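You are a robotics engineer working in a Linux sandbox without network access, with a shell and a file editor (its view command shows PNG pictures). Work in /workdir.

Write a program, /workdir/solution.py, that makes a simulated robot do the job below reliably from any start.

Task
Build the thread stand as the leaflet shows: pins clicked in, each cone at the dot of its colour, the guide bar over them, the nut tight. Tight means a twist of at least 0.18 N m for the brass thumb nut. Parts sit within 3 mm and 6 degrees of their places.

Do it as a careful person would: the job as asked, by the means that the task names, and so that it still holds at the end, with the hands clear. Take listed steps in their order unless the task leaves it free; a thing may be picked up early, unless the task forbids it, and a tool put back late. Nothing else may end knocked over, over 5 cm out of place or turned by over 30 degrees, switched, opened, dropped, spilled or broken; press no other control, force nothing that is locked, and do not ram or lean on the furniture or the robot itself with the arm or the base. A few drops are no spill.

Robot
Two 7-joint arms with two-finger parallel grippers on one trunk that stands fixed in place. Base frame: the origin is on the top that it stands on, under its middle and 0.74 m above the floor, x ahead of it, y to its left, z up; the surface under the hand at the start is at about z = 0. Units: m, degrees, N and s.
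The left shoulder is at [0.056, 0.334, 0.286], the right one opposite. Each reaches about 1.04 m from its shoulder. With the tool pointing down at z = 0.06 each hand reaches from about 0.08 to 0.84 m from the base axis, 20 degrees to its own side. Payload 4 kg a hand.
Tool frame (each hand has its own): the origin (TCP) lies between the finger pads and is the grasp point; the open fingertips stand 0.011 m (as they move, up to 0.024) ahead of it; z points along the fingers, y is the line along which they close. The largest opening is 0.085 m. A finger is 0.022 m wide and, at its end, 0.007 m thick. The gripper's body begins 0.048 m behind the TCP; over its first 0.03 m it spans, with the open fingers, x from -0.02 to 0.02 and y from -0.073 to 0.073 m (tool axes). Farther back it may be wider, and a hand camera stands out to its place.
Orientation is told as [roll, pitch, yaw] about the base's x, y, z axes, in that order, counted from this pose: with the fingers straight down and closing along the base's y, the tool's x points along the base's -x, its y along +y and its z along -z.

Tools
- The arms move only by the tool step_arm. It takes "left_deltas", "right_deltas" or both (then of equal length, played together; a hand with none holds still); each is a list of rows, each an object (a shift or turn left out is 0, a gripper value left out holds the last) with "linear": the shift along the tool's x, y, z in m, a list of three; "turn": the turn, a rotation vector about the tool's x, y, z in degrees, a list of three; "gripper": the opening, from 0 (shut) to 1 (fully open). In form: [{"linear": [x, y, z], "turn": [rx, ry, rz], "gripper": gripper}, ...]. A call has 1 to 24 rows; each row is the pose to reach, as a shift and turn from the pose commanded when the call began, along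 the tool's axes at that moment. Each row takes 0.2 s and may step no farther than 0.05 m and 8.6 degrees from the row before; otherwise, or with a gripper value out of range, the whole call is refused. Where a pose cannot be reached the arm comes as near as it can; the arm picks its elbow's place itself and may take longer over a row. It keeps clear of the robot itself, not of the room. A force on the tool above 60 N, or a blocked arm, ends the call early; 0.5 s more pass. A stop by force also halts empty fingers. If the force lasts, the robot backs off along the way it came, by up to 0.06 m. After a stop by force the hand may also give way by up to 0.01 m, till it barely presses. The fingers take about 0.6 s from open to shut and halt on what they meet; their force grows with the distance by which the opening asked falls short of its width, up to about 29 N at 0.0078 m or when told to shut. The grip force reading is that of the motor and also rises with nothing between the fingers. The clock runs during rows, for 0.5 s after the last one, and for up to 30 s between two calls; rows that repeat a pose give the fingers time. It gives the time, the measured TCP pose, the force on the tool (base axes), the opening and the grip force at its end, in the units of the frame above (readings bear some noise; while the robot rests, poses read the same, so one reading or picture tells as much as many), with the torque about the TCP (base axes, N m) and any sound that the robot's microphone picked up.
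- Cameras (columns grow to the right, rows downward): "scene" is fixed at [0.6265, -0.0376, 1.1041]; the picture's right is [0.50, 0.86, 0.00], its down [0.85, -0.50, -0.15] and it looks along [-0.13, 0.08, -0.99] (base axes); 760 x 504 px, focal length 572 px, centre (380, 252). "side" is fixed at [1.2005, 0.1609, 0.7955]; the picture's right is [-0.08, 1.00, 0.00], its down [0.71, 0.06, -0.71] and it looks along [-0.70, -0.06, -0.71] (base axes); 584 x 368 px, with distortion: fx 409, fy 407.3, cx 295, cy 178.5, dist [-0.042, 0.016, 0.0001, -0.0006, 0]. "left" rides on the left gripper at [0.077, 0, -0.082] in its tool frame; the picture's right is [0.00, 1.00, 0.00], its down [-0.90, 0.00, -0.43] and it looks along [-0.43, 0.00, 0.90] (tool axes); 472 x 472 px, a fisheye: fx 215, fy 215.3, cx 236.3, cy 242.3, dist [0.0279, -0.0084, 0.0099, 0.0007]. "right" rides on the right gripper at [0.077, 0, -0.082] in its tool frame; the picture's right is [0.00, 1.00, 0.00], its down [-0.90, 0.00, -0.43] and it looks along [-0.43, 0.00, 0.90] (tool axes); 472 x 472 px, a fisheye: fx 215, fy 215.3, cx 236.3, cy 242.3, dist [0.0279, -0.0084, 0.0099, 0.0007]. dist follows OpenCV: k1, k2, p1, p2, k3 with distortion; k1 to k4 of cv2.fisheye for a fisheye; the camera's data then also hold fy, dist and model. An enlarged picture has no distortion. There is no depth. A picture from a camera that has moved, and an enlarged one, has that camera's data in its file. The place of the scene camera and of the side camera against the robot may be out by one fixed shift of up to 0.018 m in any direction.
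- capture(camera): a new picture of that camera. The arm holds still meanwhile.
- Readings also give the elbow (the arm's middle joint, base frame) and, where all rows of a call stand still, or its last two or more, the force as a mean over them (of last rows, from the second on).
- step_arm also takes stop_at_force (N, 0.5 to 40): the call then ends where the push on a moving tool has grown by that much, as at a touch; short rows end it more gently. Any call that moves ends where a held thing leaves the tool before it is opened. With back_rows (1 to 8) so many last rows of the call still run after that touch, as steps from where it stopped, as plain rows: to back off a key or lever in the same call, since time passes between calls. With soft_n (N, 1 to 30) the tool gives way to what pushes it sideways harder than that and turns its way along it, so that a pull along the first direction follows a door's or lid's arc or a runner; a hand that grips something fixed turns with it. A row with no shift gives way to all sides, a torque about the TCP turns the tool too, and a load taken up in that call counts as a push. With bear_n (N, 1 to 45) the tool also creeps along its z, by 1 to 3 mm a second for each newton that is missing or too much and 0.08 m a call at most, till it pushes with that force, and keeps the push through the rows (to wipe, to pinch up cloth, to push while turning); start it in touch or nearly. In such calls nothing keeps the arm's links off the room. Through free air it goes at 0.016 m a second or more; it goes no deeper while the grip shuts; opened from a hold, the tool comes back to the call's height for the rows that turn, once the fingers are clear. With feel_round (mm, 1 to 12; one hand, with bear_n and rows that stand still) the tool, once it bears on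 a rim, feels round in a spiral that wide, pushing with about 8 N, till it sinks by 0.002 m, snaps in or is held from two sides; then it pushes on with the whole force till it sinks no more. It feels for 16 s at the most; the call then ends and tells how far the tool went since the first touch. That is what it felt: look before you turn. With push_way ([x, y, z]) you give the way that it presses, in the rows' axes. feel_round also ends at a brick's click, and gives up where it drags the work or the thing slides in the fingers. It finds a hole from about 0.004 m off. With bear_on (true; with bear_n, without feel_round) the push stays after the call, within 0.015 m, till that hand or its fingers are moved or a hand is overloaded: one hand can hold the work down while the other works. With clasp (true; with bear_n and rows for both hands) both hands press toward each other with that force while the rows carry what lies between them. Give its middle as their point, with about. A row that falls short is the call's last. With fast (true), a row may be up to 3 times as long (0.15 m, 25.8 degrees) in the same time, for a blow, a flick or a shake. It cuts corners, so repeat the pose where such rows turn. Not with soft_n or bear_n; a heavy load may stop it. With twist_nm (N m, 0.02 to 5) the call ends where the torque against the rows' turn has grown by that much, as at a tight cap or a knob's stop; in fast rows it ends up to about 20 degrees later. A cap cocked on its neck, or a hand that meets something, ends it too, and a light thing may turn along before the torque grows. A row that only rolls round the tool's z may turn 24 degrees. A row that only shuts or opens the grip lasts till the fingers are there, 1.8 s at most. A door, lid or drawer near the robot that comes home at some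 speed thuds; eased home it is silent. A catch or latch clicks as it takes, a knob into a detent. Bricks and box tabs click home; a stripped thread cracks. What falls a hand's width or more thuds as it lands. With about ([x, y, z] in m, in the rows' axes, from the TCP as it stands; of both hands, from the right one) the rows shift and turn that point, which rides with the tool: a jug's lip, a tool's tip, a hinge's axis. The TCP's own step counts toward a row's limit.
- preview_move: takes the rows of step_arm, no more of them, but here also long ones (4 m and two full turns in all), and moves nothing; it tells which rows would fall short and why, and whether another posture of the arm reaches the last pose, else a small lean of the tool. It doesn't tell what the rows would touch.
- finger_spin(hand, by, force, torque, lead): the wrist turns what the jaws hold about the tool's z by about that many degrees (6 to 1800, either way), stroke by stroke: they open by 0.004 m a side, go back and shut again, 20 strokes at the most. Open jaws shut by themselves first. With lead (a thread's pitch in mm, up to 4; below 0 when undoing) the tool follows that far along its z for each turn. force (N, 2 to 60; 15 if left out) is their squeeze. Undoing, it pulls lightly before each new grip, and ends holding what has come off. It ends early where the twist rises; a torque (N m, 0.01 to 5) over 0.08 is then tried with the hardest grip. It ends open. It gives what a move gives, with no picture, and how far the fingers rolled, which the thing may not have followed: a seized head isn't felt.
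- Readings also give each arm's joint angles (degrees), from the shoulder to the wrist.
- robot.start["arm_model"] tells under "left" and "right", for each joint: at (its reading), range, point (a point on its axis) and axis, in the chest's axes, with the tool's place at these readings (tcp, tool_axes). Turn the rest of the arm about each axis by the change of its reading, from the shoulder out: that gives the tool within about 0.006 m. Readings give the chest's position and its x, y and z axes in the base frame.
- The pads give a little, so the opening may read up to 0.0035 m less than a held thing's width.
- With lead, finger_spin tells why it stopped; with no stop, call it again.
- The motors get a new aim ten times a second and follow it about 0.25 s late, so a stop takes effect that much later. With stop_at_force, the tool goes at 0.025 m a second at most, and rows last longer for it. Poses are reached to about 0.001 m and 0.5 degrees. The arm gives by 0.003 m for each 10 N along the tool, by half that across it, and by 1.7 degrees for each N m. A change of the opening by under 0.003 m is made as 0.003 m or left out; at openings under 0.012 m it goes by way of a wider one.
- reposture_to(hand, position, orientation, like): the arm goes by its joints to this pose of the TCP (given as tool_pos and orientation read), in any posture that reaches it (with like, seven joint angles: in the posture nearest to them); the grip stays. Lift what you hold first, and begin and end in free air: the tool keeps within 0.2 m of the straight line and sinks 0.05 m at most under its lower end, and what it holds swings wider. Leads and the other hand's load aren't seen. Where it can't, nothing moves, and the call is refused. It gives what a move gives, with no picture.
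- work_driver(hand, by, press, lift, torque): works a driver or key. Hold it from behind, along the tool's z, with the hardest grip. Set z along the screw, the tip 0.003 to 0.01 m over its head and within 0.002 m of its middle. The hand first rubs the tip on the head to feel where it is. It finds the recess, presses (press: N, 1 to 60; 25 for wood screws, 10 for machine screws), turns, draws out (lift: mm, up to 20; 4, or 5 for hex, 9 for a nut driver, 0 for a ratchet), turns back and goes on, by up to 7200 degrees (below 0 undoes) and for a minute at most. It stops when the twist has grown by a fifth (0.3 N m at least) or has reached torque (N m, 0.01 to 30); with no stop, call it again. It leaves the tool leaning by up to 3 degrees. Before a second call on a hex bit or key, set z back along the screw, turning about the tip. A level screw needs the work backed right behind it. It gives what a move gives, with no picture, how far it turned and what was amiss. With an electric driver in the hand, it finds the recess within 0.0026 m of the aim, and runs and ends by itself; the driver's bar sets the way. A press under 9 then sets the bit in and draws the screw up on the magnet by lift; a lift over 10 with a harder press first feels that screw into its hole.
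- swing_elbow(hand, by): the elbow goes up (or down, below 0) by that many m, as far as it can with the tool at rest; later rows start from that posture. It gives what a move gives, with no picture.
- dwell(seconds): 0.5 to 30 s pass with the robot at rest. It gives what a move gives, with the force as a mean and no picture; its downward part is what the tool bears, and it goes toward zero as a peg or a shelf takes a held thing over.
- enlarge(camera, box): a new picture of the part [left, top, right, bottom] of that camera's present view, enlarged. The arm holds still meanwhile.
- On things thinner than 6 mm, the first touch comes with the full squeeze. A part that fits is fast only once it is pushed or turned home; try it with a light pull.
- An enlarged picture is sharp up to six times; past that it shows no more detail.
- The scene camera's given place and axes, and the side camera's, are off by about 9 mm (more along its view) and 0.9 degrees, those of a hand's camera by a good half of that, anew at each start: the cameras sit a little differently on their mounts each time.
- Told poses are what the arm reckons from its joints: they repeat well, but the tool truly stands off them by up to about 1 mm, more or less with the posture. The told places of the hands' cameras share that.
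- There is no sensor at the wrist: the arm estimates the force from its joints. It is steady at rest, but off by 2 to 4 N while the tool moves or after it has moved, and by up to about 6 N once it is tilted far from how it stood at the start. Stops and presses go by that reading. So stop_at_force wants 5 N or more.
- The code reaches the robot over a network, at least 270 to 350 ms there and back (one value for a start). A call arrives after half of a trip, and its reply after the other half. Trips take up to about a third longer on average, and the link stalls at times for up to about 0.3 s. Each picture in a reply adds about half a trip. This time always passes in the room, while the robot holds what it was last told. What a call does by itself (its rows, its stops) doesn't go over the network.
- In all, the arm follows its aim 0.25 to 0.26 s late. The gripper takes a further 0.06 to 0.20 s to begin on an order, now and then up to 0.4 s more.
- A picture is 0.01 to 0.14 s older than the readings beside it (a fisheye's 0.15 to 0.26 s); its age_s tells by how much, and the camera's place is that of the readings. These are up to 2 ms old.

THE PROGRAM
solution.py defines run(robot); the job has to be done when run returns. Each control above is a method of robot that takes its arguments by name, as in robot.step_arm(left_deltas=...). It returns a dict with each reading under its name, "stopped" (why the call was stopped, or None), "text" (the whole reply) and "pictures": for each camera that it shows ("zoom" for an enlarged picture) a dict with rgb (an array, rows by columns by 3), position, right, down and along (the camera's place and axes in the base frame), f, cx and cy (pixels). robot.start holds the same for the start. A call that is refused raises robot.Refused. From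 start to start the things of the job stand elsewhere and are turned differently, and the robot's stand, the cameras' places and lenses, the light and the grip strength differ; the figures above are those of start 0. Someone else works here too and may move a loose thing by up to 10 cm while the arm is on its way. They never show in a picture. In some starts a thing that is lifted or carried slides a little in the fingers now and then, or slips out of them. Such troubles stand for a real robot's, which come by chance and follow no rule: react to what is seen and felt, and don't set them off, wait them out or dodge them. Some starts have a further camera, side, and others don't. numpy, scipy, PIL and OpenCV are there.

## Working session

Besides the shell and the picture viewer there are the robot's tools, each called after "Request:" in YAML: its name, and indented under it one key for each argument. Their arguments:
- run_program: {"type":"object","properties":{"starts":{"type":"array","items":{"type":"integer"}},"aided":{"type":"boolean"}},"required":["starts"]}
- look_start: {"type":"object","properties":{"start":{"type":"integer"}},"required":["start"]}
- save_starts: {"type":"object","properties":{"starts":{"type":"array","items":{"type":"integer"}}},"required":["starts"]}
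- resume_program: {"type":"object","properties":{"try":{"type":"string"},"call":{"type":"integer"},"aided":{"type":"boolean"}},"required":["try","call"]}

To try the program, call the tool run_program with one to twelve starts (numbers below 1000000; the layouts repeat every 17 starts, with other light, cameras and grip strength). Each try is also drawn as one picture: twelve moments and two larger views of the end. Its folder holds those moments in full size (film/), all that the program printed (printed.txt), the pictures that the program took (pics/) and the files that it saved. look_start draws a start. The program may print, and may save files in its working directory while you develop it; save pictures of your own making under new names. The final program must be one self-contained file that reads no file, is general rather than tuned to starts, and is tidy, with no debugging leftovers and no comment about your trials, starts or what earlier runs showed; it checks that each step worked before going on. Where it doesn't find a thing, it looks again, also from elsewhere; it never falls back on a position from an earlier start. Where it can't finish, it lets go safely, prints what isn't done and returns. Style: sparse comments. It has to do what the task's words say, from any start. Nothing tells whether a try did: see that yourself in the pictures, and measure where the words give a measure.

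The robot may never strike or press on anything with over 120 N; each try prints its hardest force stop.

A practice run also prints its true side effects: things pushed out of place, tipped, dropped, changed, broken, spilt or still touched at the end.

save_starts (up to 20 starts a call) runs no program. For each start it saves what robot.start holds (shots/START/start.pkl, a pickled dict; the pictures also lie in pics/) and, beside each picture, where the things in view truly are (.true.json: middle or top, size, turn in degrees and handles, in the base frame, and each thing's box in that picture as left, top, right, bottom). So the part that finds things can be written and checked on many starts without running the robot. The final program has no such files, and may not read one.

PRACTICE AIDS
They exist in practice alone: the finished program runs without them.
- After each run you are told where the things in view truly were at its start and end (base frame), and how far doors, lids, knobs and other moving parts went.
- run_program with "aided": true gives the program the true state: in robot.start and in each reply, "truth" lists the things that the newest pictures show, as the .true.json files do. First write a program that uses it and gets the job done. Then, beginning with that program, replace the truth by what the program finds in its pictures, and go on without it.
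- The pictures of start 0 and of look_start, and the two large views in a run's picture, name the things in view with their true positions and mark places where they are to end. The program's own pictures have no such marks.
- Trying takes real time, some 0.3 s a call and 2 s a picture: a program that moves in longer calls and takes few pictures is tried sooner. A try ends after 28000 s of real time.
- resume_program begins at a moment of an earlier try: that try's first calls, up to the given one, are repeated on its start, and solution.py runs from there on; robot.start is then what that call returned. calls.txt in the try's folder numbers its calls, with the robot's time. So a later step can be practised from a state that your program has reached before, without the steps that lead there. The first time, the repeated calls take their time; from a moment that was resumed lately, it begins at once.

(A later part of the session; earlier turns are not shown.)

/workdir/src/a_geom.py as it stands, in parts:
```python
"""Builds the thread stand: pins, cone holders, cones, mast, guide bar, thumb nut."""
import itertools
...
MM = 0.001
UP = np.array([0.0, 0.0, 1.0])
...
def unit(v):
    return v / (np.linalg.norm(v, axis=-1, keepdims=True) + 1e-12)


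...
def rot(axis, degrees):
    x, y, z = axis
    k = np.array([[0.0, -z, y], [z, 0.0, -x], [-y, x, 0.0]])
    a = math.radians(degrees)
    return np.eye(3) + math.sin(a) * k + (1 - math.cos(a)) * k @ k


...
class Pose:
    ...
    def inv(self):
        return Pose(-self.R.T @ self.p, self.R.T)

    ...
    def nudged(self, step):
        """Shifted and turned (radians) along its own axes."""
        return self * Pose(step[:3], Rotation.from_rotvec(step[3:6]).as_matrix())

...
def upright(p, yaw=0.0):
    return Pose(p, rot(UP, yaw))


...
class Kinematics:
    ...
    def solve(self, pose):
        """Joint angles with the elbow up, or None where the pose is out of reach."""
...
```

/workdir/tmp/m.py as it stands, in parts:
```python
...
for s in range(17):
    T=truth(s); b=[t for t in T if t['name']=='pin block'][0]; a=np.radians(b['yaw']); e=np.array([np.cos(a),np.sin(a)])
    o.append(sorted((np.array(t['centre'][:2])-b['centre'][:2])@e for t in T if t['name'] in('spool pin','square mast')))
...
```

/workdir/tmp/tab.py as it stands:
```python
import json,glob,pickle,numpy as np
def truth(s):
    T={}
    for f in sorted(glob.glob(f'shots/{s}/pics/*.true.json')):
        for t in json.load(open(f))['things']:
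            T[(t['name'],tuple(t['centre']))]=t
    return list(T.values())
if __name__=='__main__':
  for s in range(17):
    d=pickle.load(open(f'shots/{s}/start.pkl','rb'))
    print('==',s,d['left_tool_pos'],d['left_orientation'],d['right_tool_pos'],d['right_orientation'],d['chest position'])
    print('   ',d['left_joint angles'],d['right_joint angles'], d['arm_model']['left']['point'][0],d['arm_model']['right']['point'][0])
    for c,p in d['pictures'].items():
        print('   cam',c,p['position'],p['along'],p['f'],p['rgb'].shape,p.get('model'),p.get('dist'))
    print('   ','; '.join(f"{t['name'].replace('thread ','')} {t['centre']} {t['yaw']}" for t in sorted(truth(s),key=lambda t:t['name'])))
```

View /workdir/tmp/a.png

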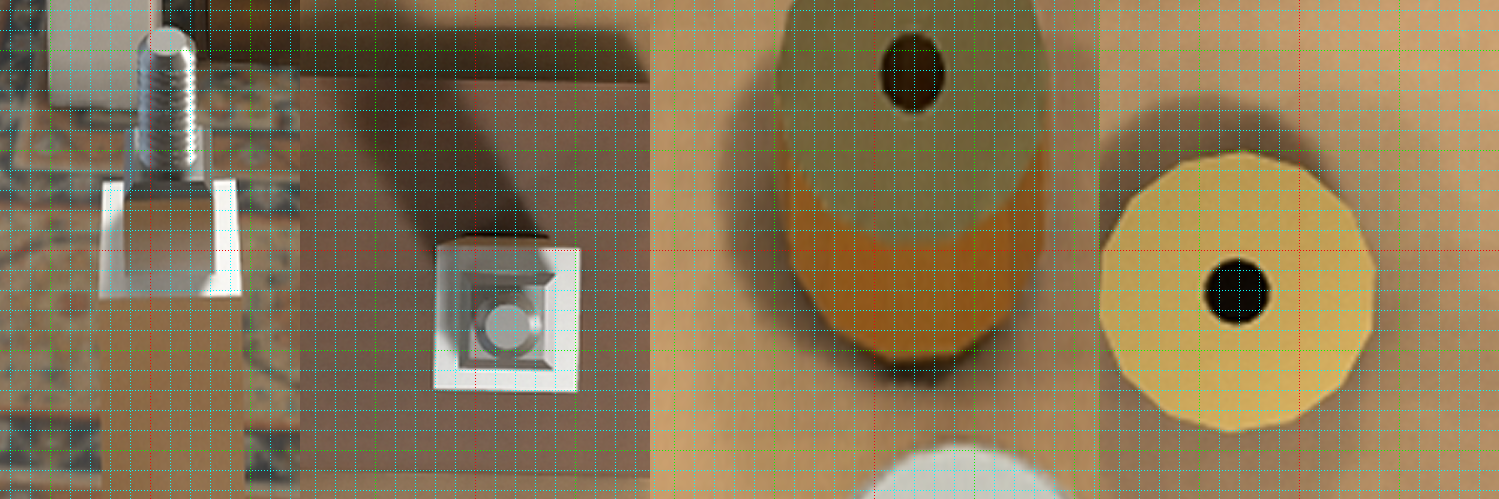

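```bash
cd /workdir; cat > src/b_parts.py <<'E'


# Shapes of the parts, given in mm with z up from the part's foot. An edge is a row of
# point, tangent, polarity (+1: darker inside, -1: brighter inside, 0: either) and weight.

def circle(x, y, z, r, polarity=0, weight=1.0):
    a = np.linspace(0, 2 * np.pi, int(np.clip(5 * r, 20, 56)), endpoint=False)
    c, s, o = np.cos(a), np.sin(a), np.ones_like(a)
    return np.c_[(x + r * c) * MM, (y + r * s) * MM, z * MM * o, -s, c, 0 * o, polarity * o, weight * o]


def line(a, b, polarity=0, weight=1.0, count=None):
    a, b = np.array(a, float), np.array(b, float)
    count = count or int(np.clip(np.linalg.norm(b - a) / 5, 7, 36))
    t = np.linspace(0.15, 0.85, count)[:, None] if count <= 8 else (np.arange(count)[:, None] + 0.5) / count
    return np.c_[(a + (b - a) * t) * MM, np.tile([*unit(b - a), polarity, weight], (count, 1))]


def outline(corners, z, polarity=0, weight=1.0):
    return np.vstack([line((*a, z), (*b, z), polarity, weight) for a, b in zip(corners, corners[1:] + corners[:1])])


def rectangle(x, y, z, hx, hy, polarity=0, weight=1.0):
    return outline([(x - hx, y - hy), (x + hx, y - hy), (x + hx, y + hy), (x - hx, y + hy)], z, polarity, weight)


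class Part:
    """boxes: (x, y, half x, half y, z0, z1); rounds: (z0, z1, r0, r1) about the z axis."""

    def __init__(self, name, top, edges, boxes=(), rounds=(), period=0, flanks=()):
        self.name, self.top, self.period = name, top * MM, period
        self.edges = np.vstack(edges)
        self.boxes, self.rounds, self.flanks = (np.array(s, float) * MM for s in (boxes, rounds, flanks))
        self.radius = np.linalg.norm(self.edges[:, :2], axis=1).max()

    def distance(self, points):
        x, y, z = np.moveaxis(points, -1, 0)
        nearest = np.full(x.shape, 9.0)
        gaps = [(abs(x - cx) - hx, abs(y - cy) - hy, abs(z - (z0 + z1) / 2) - (z1 - z0) / 2)
                for cx, cy, hx, hy, z0, z1 in self.boxes]
        gaps += [(np.hypot(x, y) - np.interp(z, (z0, z1), (r0, r1)), abs(z - (z0 + z1) / 2) - (z1 - z0) / 2)
                 for z0, z1, r0, r1 in self.rounds]
        for gap in map(np.array, gaps):
            outside = np.sqrt((np.maximum(gap, 0) ** 2).sum(0))
            nearest = np.minimum(nearest, outside + np.minimum(gap.max(0), 0))
        return nearest

    def edges_from(self, eye):
        """The fixed edges and the outlines of the round flanks as seen from a point."""
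        edges = [self.edges]
        for z0, z1, r0, r1 in self.flanks:
            cosine = (r0 + (r1 - r0) / (z1 - z0) * (eye[2] - z0)) / max(np.hypot(*eye[:2]), 1e-6)
            if abs(cosine) < 0.8:
                for a in math.atan2(eye[1], eye[0]) + math.acos(cosine) * np.array([1, -1]):
                    c, s = math.cos(a), math.sin(a)
                    ends = np.array([[r0 * c, r0 * s, z0], [r1 * c, r1 * s, z1]]) / MM
                    edges.append(line(*ends, count=18))
        return np.vstack(edges)


PLATE_TOP = 20 * MM
HOLES = [np.array([x, 0.0, 20.0]) * MM for x in (-78, 0, 78)]
DOTS = [np.array([x, -37.4, 20.3]) * MM for x in (-78, 0, 78)]
SOCKET = np.array([0.0, 65.0, 48.0]) * MM
PIN_SEATS = [np.array([x, 0.0, 6.0]) * MM for x in (-75, -28, 19)]
MAST_SEAT = np.array([72.0, 0.0, 4.0]) * MM
SHOULDER = 225 * MM
BAR_HOLE = np.array([0.0, 65.0, 0.0]) * MM

BASE = Part(
    "base", 20,
    [circle(x, 0, 20, 5.2, 1) for x in (-78, 0, 78)] + [circle(x, -37.4, 20.3, 6) for x in (-78, 0, 78)]
    + [rectangle(0, 65, 48, 7.2, 7.2, 1), rectangle(0, 19.3, 20, 118, 67, 0, 0.15),
       rectangle(0, 19.3, 0, 118, 67, 0, 0.05)],
    boxes=[(0, 19.3, 118, 67, 0, 20), (0, 65, 13.7, 13.7, 20, 48)], period=360)
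BLOCK = Part(
    "pin block", 26, [rectangle(0, 0, 26, 100, 35), rectangle(0, 0, 0, 100, 35, 0, 0.3)],
    boxes=[(0, 0, 100, 35, 0, 26)], period=180)
PIN = Part(
    "pin", 90, [circle(0, 0, 89.5, 4.8), circle(0, 0, 0.8, 5)], rounds=[(0, 90, 5, 5)], flanks=[(2, 86, 5, 5)])
HOLDER = Part(
    "cone holder", 50,
    [circle(0, 0, 50, 5.25, 1), circle(0, 0, 50, 12, 0, 0.3), circle(0, 0, 4, 26), circle(0, 0, 0, 26, 0, 0.3)],
    rounds=[(0, 4, 26, 26), (4, 46, 19.5, 14.3), (46, 50, 14.3, 12)], flanks=[(14, 44, 18.3, 14.55)])
CONE = Part(
    "cone", 105, [circle(0, 0, 105, 8, 1), circle(0, 0, 105, 11.3, 0, 0.2), circle(0, 0, 6, 29, 0, 0.3)],
    rounds=[(0, 6, 26, 26), (6, 90, 29, 20), (90, 105, 12, 11.3)], flanks=[(10, 86, 28.6, 20.4)])
MAST = Part(
    "mast", 225,
    [rectangle(0, 0, 225, 7, 7), rectangle(0, 0, 1, 7, 7), circle(0, 0, 245, 1.8, 0, 0.3)]
    + [line((x, y, 2), (x, y, 222)) for x in (-7, 7) for y in (-7, 7)],
    boxes=[(0, 0, 7, 7, 0, 225), (0, 0, 4.5, 4.5, 225, 234)], rounds=[(234, 245, 3, 3)], period=90)
BAR = Part(
    "guide bar", 10,
    [circle(x, 0, 10.3, r, p) for x in (-78, 0, 78) for r, p in ((5.2, -1), (2.5, 1))]
    + [rectangle(0, 65, 10, 4.7, 4.7, 0, 0.3),
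       outline([(-88, -7), (88, -7), (88, 7), (12, 7), (12, 77), (-12, 77), (-12, 7), (-88, 7)], 10, 0, 0.15)],
    boxes=[(0, 0, 88, 7, 0, 10), (0, 42, 12, 35, 0, 10)], period=360)
NUT = Part(
    "nut", 15, [circle(0, 0, 15, 3.2, 1), circle(0, 0, 15, 13.8, 0, 0.5), circle(0, 0, 3, 13.8, 0, 0.2)],
    rounds=[(0, 3, 7, 7), (3, 15, 13.8, 13.8)])


class Thing:
    """A part at a place: loose, or fixed to the thing or hand that carries it."""

    def __init__(self, part, pose, parent=None, colour=None):
        self.part, self.local, self.parent, self.colour = part, pose, parent, colour

    @property
    def pose(self):
        return self.parent.pose * self.local if self.parent else self.local

    def put(self, pose, parent=None):
        self.parent, self.local = parent, parent.pose.inv() * pose if parent else pose

    def distance(self, points):
        return self.part.distance(self.pose.inv()(points))

    def __str__(self):
        return f"{self.colour} {self.part.name}" if self.colour else self.part.name


def fingertip(opening):
    """How far the fingertips stand ahead of the TCP."""
    return 0.011 + math.sqrt(0.05715 ** 2 - (opening / 2 - 0.0057) ** 2) - 0.0437


def hand_balls(opening):
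    """The hand as balls (x, y, z, radius) in the tool frame; the pads come first."""
    y, tip = opening / 2 / MM, fingertip(opening) / MM
    pads = [(x, y + 3.7, tip - z, 3.7) for x in (-7.5, 0, 7.5) for z in (3.5, 11, 18.5, 26, 33.5)]
    side = [(x, y + 9, tip - z, 5.5) for x in (-6, 6) for z in (11, 20, 29)]
    for t in np.linspace(0, 1, 5):
        side += [(x, y + 22 + (38 - y) * t, (tip - 43) * (1 - t) - 82 * t, 9.5) for x in (-6, 6)]
        side += [(x, y + 10 + (3 - y) * t, (tip - 43) * (1 - t) - 76 * t, 9) for x in (-11, 11)]
    side += [(0, 14, -65, 20), (0, 34, -76, 18), (0, 14, -100, 27), (-41, 7, -88, 14), (-41, 7, -103, 14),
             (62, 32, -146, 18), (62, 10, -146, 18)]
    middle = [(0, 0, -z, r) for z, r in ((120, 39), (150, 39), (185, 40), (225, 44), (270, 48), (310, 50))]
    middle += [(73, 0, -95, 17), (87, 0, -92, 17), (50, 0, -110, 12)]
    mirror = np.array([1, -1, 1, 1])
    return np.vstack([pads, pads * mirror, side, side * mirror, middle]) * MM
E
cat > src/c_vision.py <<'E'


def picture_pose(picture):
    axes = np.array([picture["right"], picture["down"], picture["along"]], float).T
    return Pose(picture["position"], Rotation.from_matrix(axes).as_matrix())


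def lens(picture, points):
    """Pixels of points given in the camera's own frame."""
    x, y, z = np.moveaxis(points, -1, 0)
    if picture.get("model") == "fisheye":
        r = np.hypot(x, y) + 1e-12
        angle = np.arctan2(r, z)
        scale = angle * np.polyval([*picture["dist"][3::-1], 1], angle ** 2) / r
    else:
        scale = 1 / np.maximum(z, 1e-4)
    fx, fy = picture["f"], picture.get("fy", picture["f"])
    return np.stack([picture["cx"] + fx * x * scale, picture["cy"] + fy * y * scale], -1)


class Fit:
    def __init__(self, pose, support=0.0, seen=0.0, spread=None):
        self.pose, self.support, self.seen, self.spread = pose, support, seen, spread

    def good(self, support=0.7, seen=0.3):
        return self.support >= support and self.seen >= seen


class View:
    """A picture with its camera's corrected place; balls are the fingers that block it."""

    def __init__(self, picture, correction=np.zeros(6), balls=()):
        self.picture, self.balls = picture, balls
        self.told = picture_pose(picture)
        self.camera = self.told.nudged(correction)
        self.rgb = cv2.GaussianBlur(np.asarray(picture["rgb"], np.float32), (0, 0), 0.6)

    def project(self, points):
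        return lens(self.picture, self.camera.inv()(points))

    def pixel(self, point):
        return max(self.camera.inv()(point)[2], 0.02) / self.picture["f"]

    def shows(self, points, border=4):
        uv = self.project(points)
        return ((uv > border) & (uv < np.array(self.rgb.shape[1::-1]) - border)).all(-1)

    def sample(self, uv):
        flat = (uv.reshape(-1, uv.shape[-2], 2) - 0.5).astype(np.float32)
        colours = [ndimage.map_coordinates(self.rgb[..., k], flat[..., ::-1].transpose(2, 0, 1), order=1,
                                           mode="nearest") for k in range(3)]
        return np.stack(colours, -1).reshape(*uv.shape[:-1], 3)

    def colour(self, pose, edges):
        points = pose(edges[:, :3])
        return np.median(self.sample(self.project(points)[None])[0], axis=0)

    def free(self, points, own, others):
        """Which points nothing hides."""
        rays = unit(self.camera.p - points)
        free = self.shows(points)
        for *centre, radius in self.balls:
            offset = centre - points
            along = (offset * rays).sum(1)
            free &= (along < 0) | ((offset ** 2).sum(1) - along ** 2 > (radius + 0.7 * MM) ** 2)
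        steps = np.r_[1, 2, 3.5, 5, 7, np.arange(10, 130, 4), np.arange(130, 280, 6)] * MM
        march = points[:, None] + rays[:, None] * steps[:, None]
        free &= (own.distance(march) > -0.25 * MM).all(1)
        low, high = march[..., :2].min((0, 1)), march[..., :2].max((0, 1))
        for other in others:
            reach = other.part.radius + other.part.top * math.sin(math.radians(other.pose.tilt)) + 0.01
            if (other.pose.p[:2] > low - reach).all() and (other.pose.p[:2] < high + reach).all():
                free &= (other.distance(march) > np.minimum(1.5 * MM, 0.2 * steps) - 0.5 * MM).all(1)
        return free

    def find_edges(self, points, tangents, polarity, reach):
        """Looks across each edge; gives the pixels found, the normals and which were found."""
        uv = self.project(points)
        along = unit(self.project(points + tangents * 1e-4) - uv)
        normal = np.c_[-along[:, 1], along[:, 0]]
        offsets = np.arange(-math.ceil(2 * reach) - 3, math.ceil(2 * reach) + 3.5) / 2
        strip = uv[:, None, None] + np.array([-1.2, 0, 1.2])[:, None, None] * along[:, None, None]
        colours = self.sample(strip + offsets[:, None] * normal[:, None, None])
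        across = (colours[:, :, 4:] - colours[:, :, :-4]).mean(1) / 2
        sideways = np.linalg.norm(colours[:, 2, 2:-2] - colours[:, 0, 2:-2], axis=-1) / 2.4
        size = np.linalg.norm(across, axis=-1)
        strength = np.where(polarity[:, None] == 0, size, across.sum(-1) / math.sqrt(3) * polarity[:, None])
        offsets = offsets[2:-2]
        peak = (strength[:, 1:-1] >= strength[:, :-2]) & (strength[:, 1:-1] > strength[:, 2:])
        peak &= (strength[:, 1:-1] > 2.5) & (sideways[:, 1:-1] < 0.6 * size[:, 1:-1] + 0.7)
        merit = peak * np.sqrt(abs(strength[:, 1:-1])) * np.exp(-0.7 * (offsets[1:-1] / reach) ** 2)
        rows, best = np.arange(len(uv)), merit.argmax(1) + 1
        a, b, c = (strength[rows, best + k] for k in (-1, 0, 1))
        offset = offsets[best] + 0.25 * np.clip((c - a) / np.maximum(2 * b - a - c, 1e-6), -1, 1)
        return uv + normal * offset[:, None], normal, merit.max(1) > 0

    def fit(self, part, pose, slack, reach=4 * MM, others=()):
        """Fits a part's edges. slack: how far it may be off along (m) and about (degrees) its axes."""
        slack = np.maximum(np.r_[slack[:3], np.radians(slack[3:])], 1e-6)
        step, pixel = np.zeros(6), self.pixel(pose([0, 0, part.top / 2]))
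        reach = max(reach / pixel, 2.5)
        for stage, span in enumerate((reach, reach * 0.6, max(reach / 3, 2), max(reach / 6, 1.5), 1.5)):
            now = pose.nudged(step)
            if stage in (0, 2):
                edges = part.edges_from(now.inv()(self.camera.p))
                total = edges[:, 7].sum()
                edges = edges[self.free(now(edges[:, :3]), Thing(part, now), others)]
                if len(edges) < 8:
                    return Fit(pose)
            found, normal, valid = self.find_edges(now(edges[:, :3]), edges[:, 3:6] @ now.R.T, edges[:, 6], span)

            def misses(x):
                return ((self.project(pose.nudged(x)(edges[:, :3])) - found) * normal).sum(1)

            miss = misses(step)
            slopes = np.array([(misses(step + d) - miss) / 1e-5 for d in np.eye(6) * 1e-5]).T
            change = np.zeros(6)
            for scale in np.maximum(span * np.array([1, 0.5, 0.3, 0.25, 0.25]), 0.5):
                weight = valid * edges[:, 7] / (1 + ((miss + slopes @ change) / scale) ** 2) ** 2 / (2 * scale) ** 2
                normal_matrix = slopes.T @ (slopes * weight[:, None]) + np.diag(slack ** -2)
                change = -np.linalg.solve(normal_matrix, slopes.T @ (weight * miss) + step / slack ** 2)
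            step += change
        hit = valid & (abs(misses(step)) < max(1.0, 0.3 * MM / pixel))
        weight = edges[:, 7]
        spread = np.sqrt(np.diag(np.linalg.inv(normal_matrix)))
        return Fit(pose.nudged(step), weight[hit].sum() / weight.sum(), weight.sum() / total, spread)

    def candidates(self, part, centre, radius, foot=0.0, yaws=None, most=6):
        """Likely upright places of a part, from the edges of its top face."""
        z = foot + part.top
        edges = part.edges[abs(part.edges[:, 2] - part.top) < MM]
        fine = max(0.8 * self.pixel([*centre[:2], z]), 0.4 * MM)
        shrink = max(1, round((1.8 if part.radius > 0.05 else 0.6) * MM / fine))
        cell = fine * shrink
        size = cv2.getOptimalDFTSize(int(2 * (radius + part.radius) / cell) + 8)
        axis = (np.arange(size * shrink) - (size // 2 + 0.5) * shrink + 0.5) * fine
        grid = np.stack(np.broadcast_arrays(centre[0] + axis[None], centre[1] + axis[:, None], z), -1)
        uv = (self.project(grid) - 0.5).astype(np.float32)
        flat = cv2.remap(self.rgb, uv[..., 0], uv[..., 1], cv2.INTER_LINEAR, borderMode=cv2.BORDER_REPLICATE)
        gx, gy = (cv2.Sobel(flat, cv2.CV_32F, *order) / 8 for order in ((1, 0), (0, 1)))
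        power = (gx * gx + gy * gy).sum(-1) + 16
        field = np.dstack([(gx * gx - gy * gy).sum(-1), 2 * (gx * gy).sum(-1)]) / power[..., None]
        field = cv2.resize(field * self.shows(grid, 1)[..., None], (size, size), interpolation=cv2.INTER_AREA)
        spectrum = cv2.dft(cv2.GaussianBlur(field, (0, 0), 0.8), flags=cv2.DFT_COMPLEX_OUTPUT)
        if yaws is None:
            yaws = np.arange(0, part.period, 2.5 if part.radius > 0.05 else 6) if part.period else [0]
        best, best_yaw = np.zeros((size, size), np.float32), np.zeros((size, size))
        for yaw in yaws:
            turn = rot(UP, yaw)
            at, tangent = np.round(edges[:, :3] @ turn.T / cell).astype(int), edges[:, 3:6] @ turn.T
            stencil = np.zeros((size, size, 2), np.float32)
            tx, ty = tangent[:, 0], tangent[:, 1]
            np.add.at(stencil, (at[:, 1] % size, at[:, 0] % size), np.c_[ty * ty - tx * tx, -2 * tx * ty] / len(edges))
            product = cv2.mulSpectrums(spectrum, cv2.dft(stencil, flags=cv2.DFT_COMPLEX_OUTPUT), 0, conjB=True)
            score = cv2.idft(product, flags=cv2.DFT_SCALE)[..., 0]
            best_yaw[score > best] = yaw
            best = np.maximum(best, score)
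        axis = (np.arange(size) - size // 2) * cell
        best *= np.hypot(axis[None], axis[:, None]) <= radius
        peaks = (best == ndimage.maximum_filter(best, int(6 * MM / cell) | 1)) & (best > max(0.14, 0.45 * best.max()))
        ranked = sorted(zip(*np.nonzero(peaks)), key=lambda ij: -best[ij])[:most]
        return [upright([centre[0] + axis[j], centre[1] + axis[i], foot], best_yaw[i, j]) for i, j in ranked]

    def find(self, part, centre, radius, foot=0.0, others=(), depth=1.0 * MM, yaws=None, most=6):
        """All upright parts of a kind near a place, the best first."""
        slack = [5 * MM, 5 * MM, depth, 0, 0, 3 if part.period else 0]
        reach = (4 if part.radius > 0.05 else 1.5) * MM
        fits = [self.fit(part, pose, slack, reach, others) for pose in self.candidates(part, centre, radius, foot, yaws, most)]
        return sorted((f for f in fits if f.seen > 0.25), key=lambda f: -f.support)


def name_colour(sample, neutral):
    r, g, b = sample / np.maximum(neutral, 1)
    if b > 1.35 * r:
        return "blue"
    if r > 1.5 * b and r > 0.4:
        return "yellow" if g - b > 0.4 * (r - b) else "red"
    return "black"


def cone_colour(view, pose):
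    return name_colour(view.colour(pose, circle(0, 0, 91, 16.5)), view.colour(pose, circle(0, 0, 105, 9.6)))


def dot_colours(view, pose):
    return [name_colour(view.colour(pose, circle(*dot / MM, 3)), view.colour(pose, circle(*dot / MM, 8.3))) for dot in DOTS]
E
cat > dev/off.py <<'E'
import sys,json,time,glob
for f in ('a_geom','b_parts','c_vision'): exec(open(f'/workdir/src/{f}.py').read())
sys.path.insert(0,'/workdir/tmp')
def load(f):
    d=json.load(open(f[:-4]+'.json')); d['rgb']=cv2.imread(f)[...,::-1].copy(); return d
def draw(im,v,part,pose,col=(0,255,0),others=(),s=1):
    e=part.edges_from(pose.inv()(v.camera.p)); P=pose(e[:,:3]); fr=v.free(P,Thing(part,pose),others)
    for u in v.project(P[fr]): cv2.circle(im,(int((u[0]*s-.5)*16),int((u[1]*s-.5)*16)),10,col,-1,cv2.LINE_AA,4)
E
cat > tmp/t1.py <<'E'
exec(open('dev/off.py').read())
from tab import truth
NM={BASE:'stand base',BLOCK:'pin block',BAR:'guide bar',HOLDER:'holder',CONE:'thread cone',NUT:'nut'}
for s in (2,14,23,16):
  T=truth(s%17)
  for f in sorted(glob.glob(f'runs/007_start{s}/tile?.png')+glob.glob(f'runs/007_start{s}/hand?.png')):
    v=View(load(f)); c=v.camera; h,w=v.rgb.shape[:2]; r=c.R@[(w/2-v.picture['cx'])/v.picture['f'],(h/2-v.picture['cy'])/v.picture['f'],1]; ctr=c.p-r*c.p[2]/r[2]
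    t=time.time(); out=''
    for part in NM:
        fs=v.find(part,ctr,.42 if 'tile' in f else .33,.014 if part is BAR else 0,depth=.01 if part.radius>.05 else .003,most=8)
        tr=[np.array(x['centre'][:2]) for x in T if NM[part] in x['name']]
        if part is CONE: tr+=[np.array([.612,.35])]
        o=''
        for q in fs:
            p=q.pose([0,.0193 if part is BASE else .035 if part is BAR else 0,0])[:2]; d=min(np.linalg.norm(p-x) for x in tr)
            if d<.04 or q.support>.45: o+=f" {'' if d<.04 else '!'}{q.support:.2f}"+(cone_colour(v,q.pose)[:3] if part is CONE else ''.join(c[0] for c in dot_colours(v,q.pose)) if part is BASE else '')
        if o: out+=' |'+part.name[-4:]+o
    print(s,f[-9:-4],f'{time.time()-t:.0f}s',out)
E
python3 tmp/t1.py
```

```text
2 hand0 3s  |lock !0.69 !0.52 !0.50 !0.47 !0.47 !0.45 |lder 0.87 0.83 0.30 |cone 0.99red 0.98bla 0.94yel |nut !0.64 !0.62 !0.49 !0.46
2 hand1 4s  |base 0.99ryb !0.77bry !0.58ybb 0.15bbb |lock !0.73 !0.70 !0.67 !0.59 !0.54 | bar !0.52 !0.49 |lder 0.96 0.84 |cone 0.98yel 0.98blu 0.98bla |nut 0.94 !0.58 !0.55 !0.49
2 hand2 3s  |base 1.00ryb !0.78ybb !0.60bry |lock 0.92 0.85 0.76 0.72 0.72 0.68 0.68 !0.54 | bar 0.99 !0.64 !0.48 0.41 |lder !0.48 |nut 0.93 0.33
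2 tile0 6s  |base 1.00ryb !0.57ybb !0.55bry 0.14bbb |lock 0.93 !0.51 !0.49 !0.47 | bar 0.98 |cone 0.88blu |nut 0.96
2 tile1 6s  |base 1.00ryb !0.56ybb !0.55bry 0.13bbb |lock !0.66 !0.66 !0.51 !0.49 | bar 0.97 0.93 |lder 0.85 0.74 |cone 0.93red 0.90bla 0.89yel 0.87blu |nut 0.95 !0.48 !0.48 !0.46
2 tile2 6s  |base !0.48bbb |lock !0.73 !0.52 !0.48 |lder 0.90 0.84 |cone 0.90red 0.90yel 0.88bla |nut !0.50 !0.46 !0.45
14 hand0 3s  |lock !0.49 !0.48 !0.47 !0.45 |lder 0.90 0.82 !0.52 !0.51 |cone 0.98yel 0.98blu 0.96red 0.96bla !0.45bla |nut !0.62 !0.56 !0.51 !0.49 !0.48
14 hand1 4s  |base 1.00ryb !0.61ybb !0.58bry 0.13bbb |lock !0.51 !0.49 !0.47 | bar !0.48 |lder 0.87 !0.52 |cone 0.97blu 0.97yel |nut 0.97 !0.53 !0.51 0.31
14 hand2 4s  |base 1.00ryb !0.62ybb !0.56bry 0.14bbb |lock 0.86 0.68 0.66 0.63 0.61 0.60 0.60 0.59 | bar 0.99 !0.65 |nut 0.91 0.32
14 tile0 7s  |base 1.00ryb !0.61ybb !0.58bry |lock 0.89 0.75 !0.54 !0.53 !0.52 !0.47 | bar 0.99 !0.63 |lder 0.89 |nut 0.99 !0.46
14 tile1 5s  |base 1.00ryb !0.67bry !0.62ybb |lock 0.91 0.85 !0.50 !0.47 !0.46 |lder 0.92 !0.46 |cone 0.95blu 0.90bla 0.90yel |nut 0.99 !0.49 !0.48
14 tile2 6s  |lock !0.49 |lder 0.82 0.81 !0.45 |cone 0.94blu 0.93red 0.92bla 0.89yel |nut !0.54 !0.51 !0.51
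23 hand0 3s  |base 1.00ryb !0.73bry !0.64ybb !0.46byr |lock !0.74 !0.72 !0.65 !0.65 | bar !0.48 |lder 0.84 0.83 0.79 0.25 |cone 0.93red 0.92yel 0.85blu 0.85bla |nut !0.54 !0.51 !0.50 !0.50 !0.49
23 hand1 3s  |base 1.00ryb !0.57ybb !0.56bry 0.11bbb |lock !0.71 !0.71 !0.50 !0.50 !0.49 !0.48 !0.46 !0.46 | bar 0.95 !0.85 !0.45 |lder 0.78 |cone 0.97blu 0.91yel !0.45bla |nut 0.93 !0.53 !0.50 0.29
23 hand2 3s  |lock 0.82 0.65 0.65 0.64 0.59 0.58 0.49 0.31 | bar 0.99 |nut 0.93 0.32
23 tile0 5s  |base 0.94bbb !0.57bbb 0.29bbb |lock 0.86 0.65 !0.53 !0.53 !0.51 | bar 0.98 |nut 0.88
23 tile1 5s  |base 0.97ryb !0.57bry !0.55ybb 0.10bbb |lock 0.87 0.83 0.76 !0.70 !0.53 !0.52 !0.46 | bar 0.98 |lder 0.90 0.85 |cone 0.94yel 0.91blu 0.91bla |nut 0.89 !0.58 !0.47
23 tile2 5s  |base 0.97ryb !0.68bry !0.55ybb 0.13bbb |lock !0.58 !0.52 !0.52 !0.49 !0.47 |lder 0.92 0.85 0.82 |cone 0.94yel 0.92bla 0.92red 0.90blu |nut !0.56 !0.46
16 hand0 3s  |lock !0.74 !0.71 !0.69 !0.52 !0.46 |lder 0.83 0.82 0.75 |cone 0.95blu 0.95bla 0.95red 0.93yel |nut !0.61 !0.54 !0.48 !0.46
16 hand1 3s  |base 1.00ryb !0.78bry !0.56ybb |lock !0.70 !0.53 !0.48 !0.46 | bar 0.96 !0.62 |lder 0.92 0.74 |cone 0.98blu 0.98yel !0.46bla |nut 0.87 !0.54 !0.51 !0.49
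16 hand2 4s  |lock 0.89 0.80 !0.75 !0.73 !0.52 !0.51 !0.50 !0.48 | bar 0.99 !0.65 |nut 0.96 0.24
16 tile0 6s  |base 0.99ryb !0.75bry !0.73ybb |lock 0.85 0.71 0.59 !0.58 !0.46 | bar 1.00 !0.64 !0.63 |nut 0.98
16 tile1 5s  |base 1.00ryb !0.58ybb !0.55bry 0.19bbb |lock !0.57 !0.46 | bar 0.99 !0.65 !0.63 |lder 0.90 0.89 0.78 !0.48 |cone 0.85bla 0.84yel 0.83blu !0.57bla |nut 0.98 !0.51 !0.46 !0.46
16 tile2 5s  |base 1.00byb 1.00byb 1.00byb !0.56ybb |lock !0.68 !0.59 !0.54 !0.52 |lder 0.86 0.83 0.76 |cone 0.87bla 0.83blu 0.81yel 0.81red !0.49bla !0.46bla |nut !0.47
```

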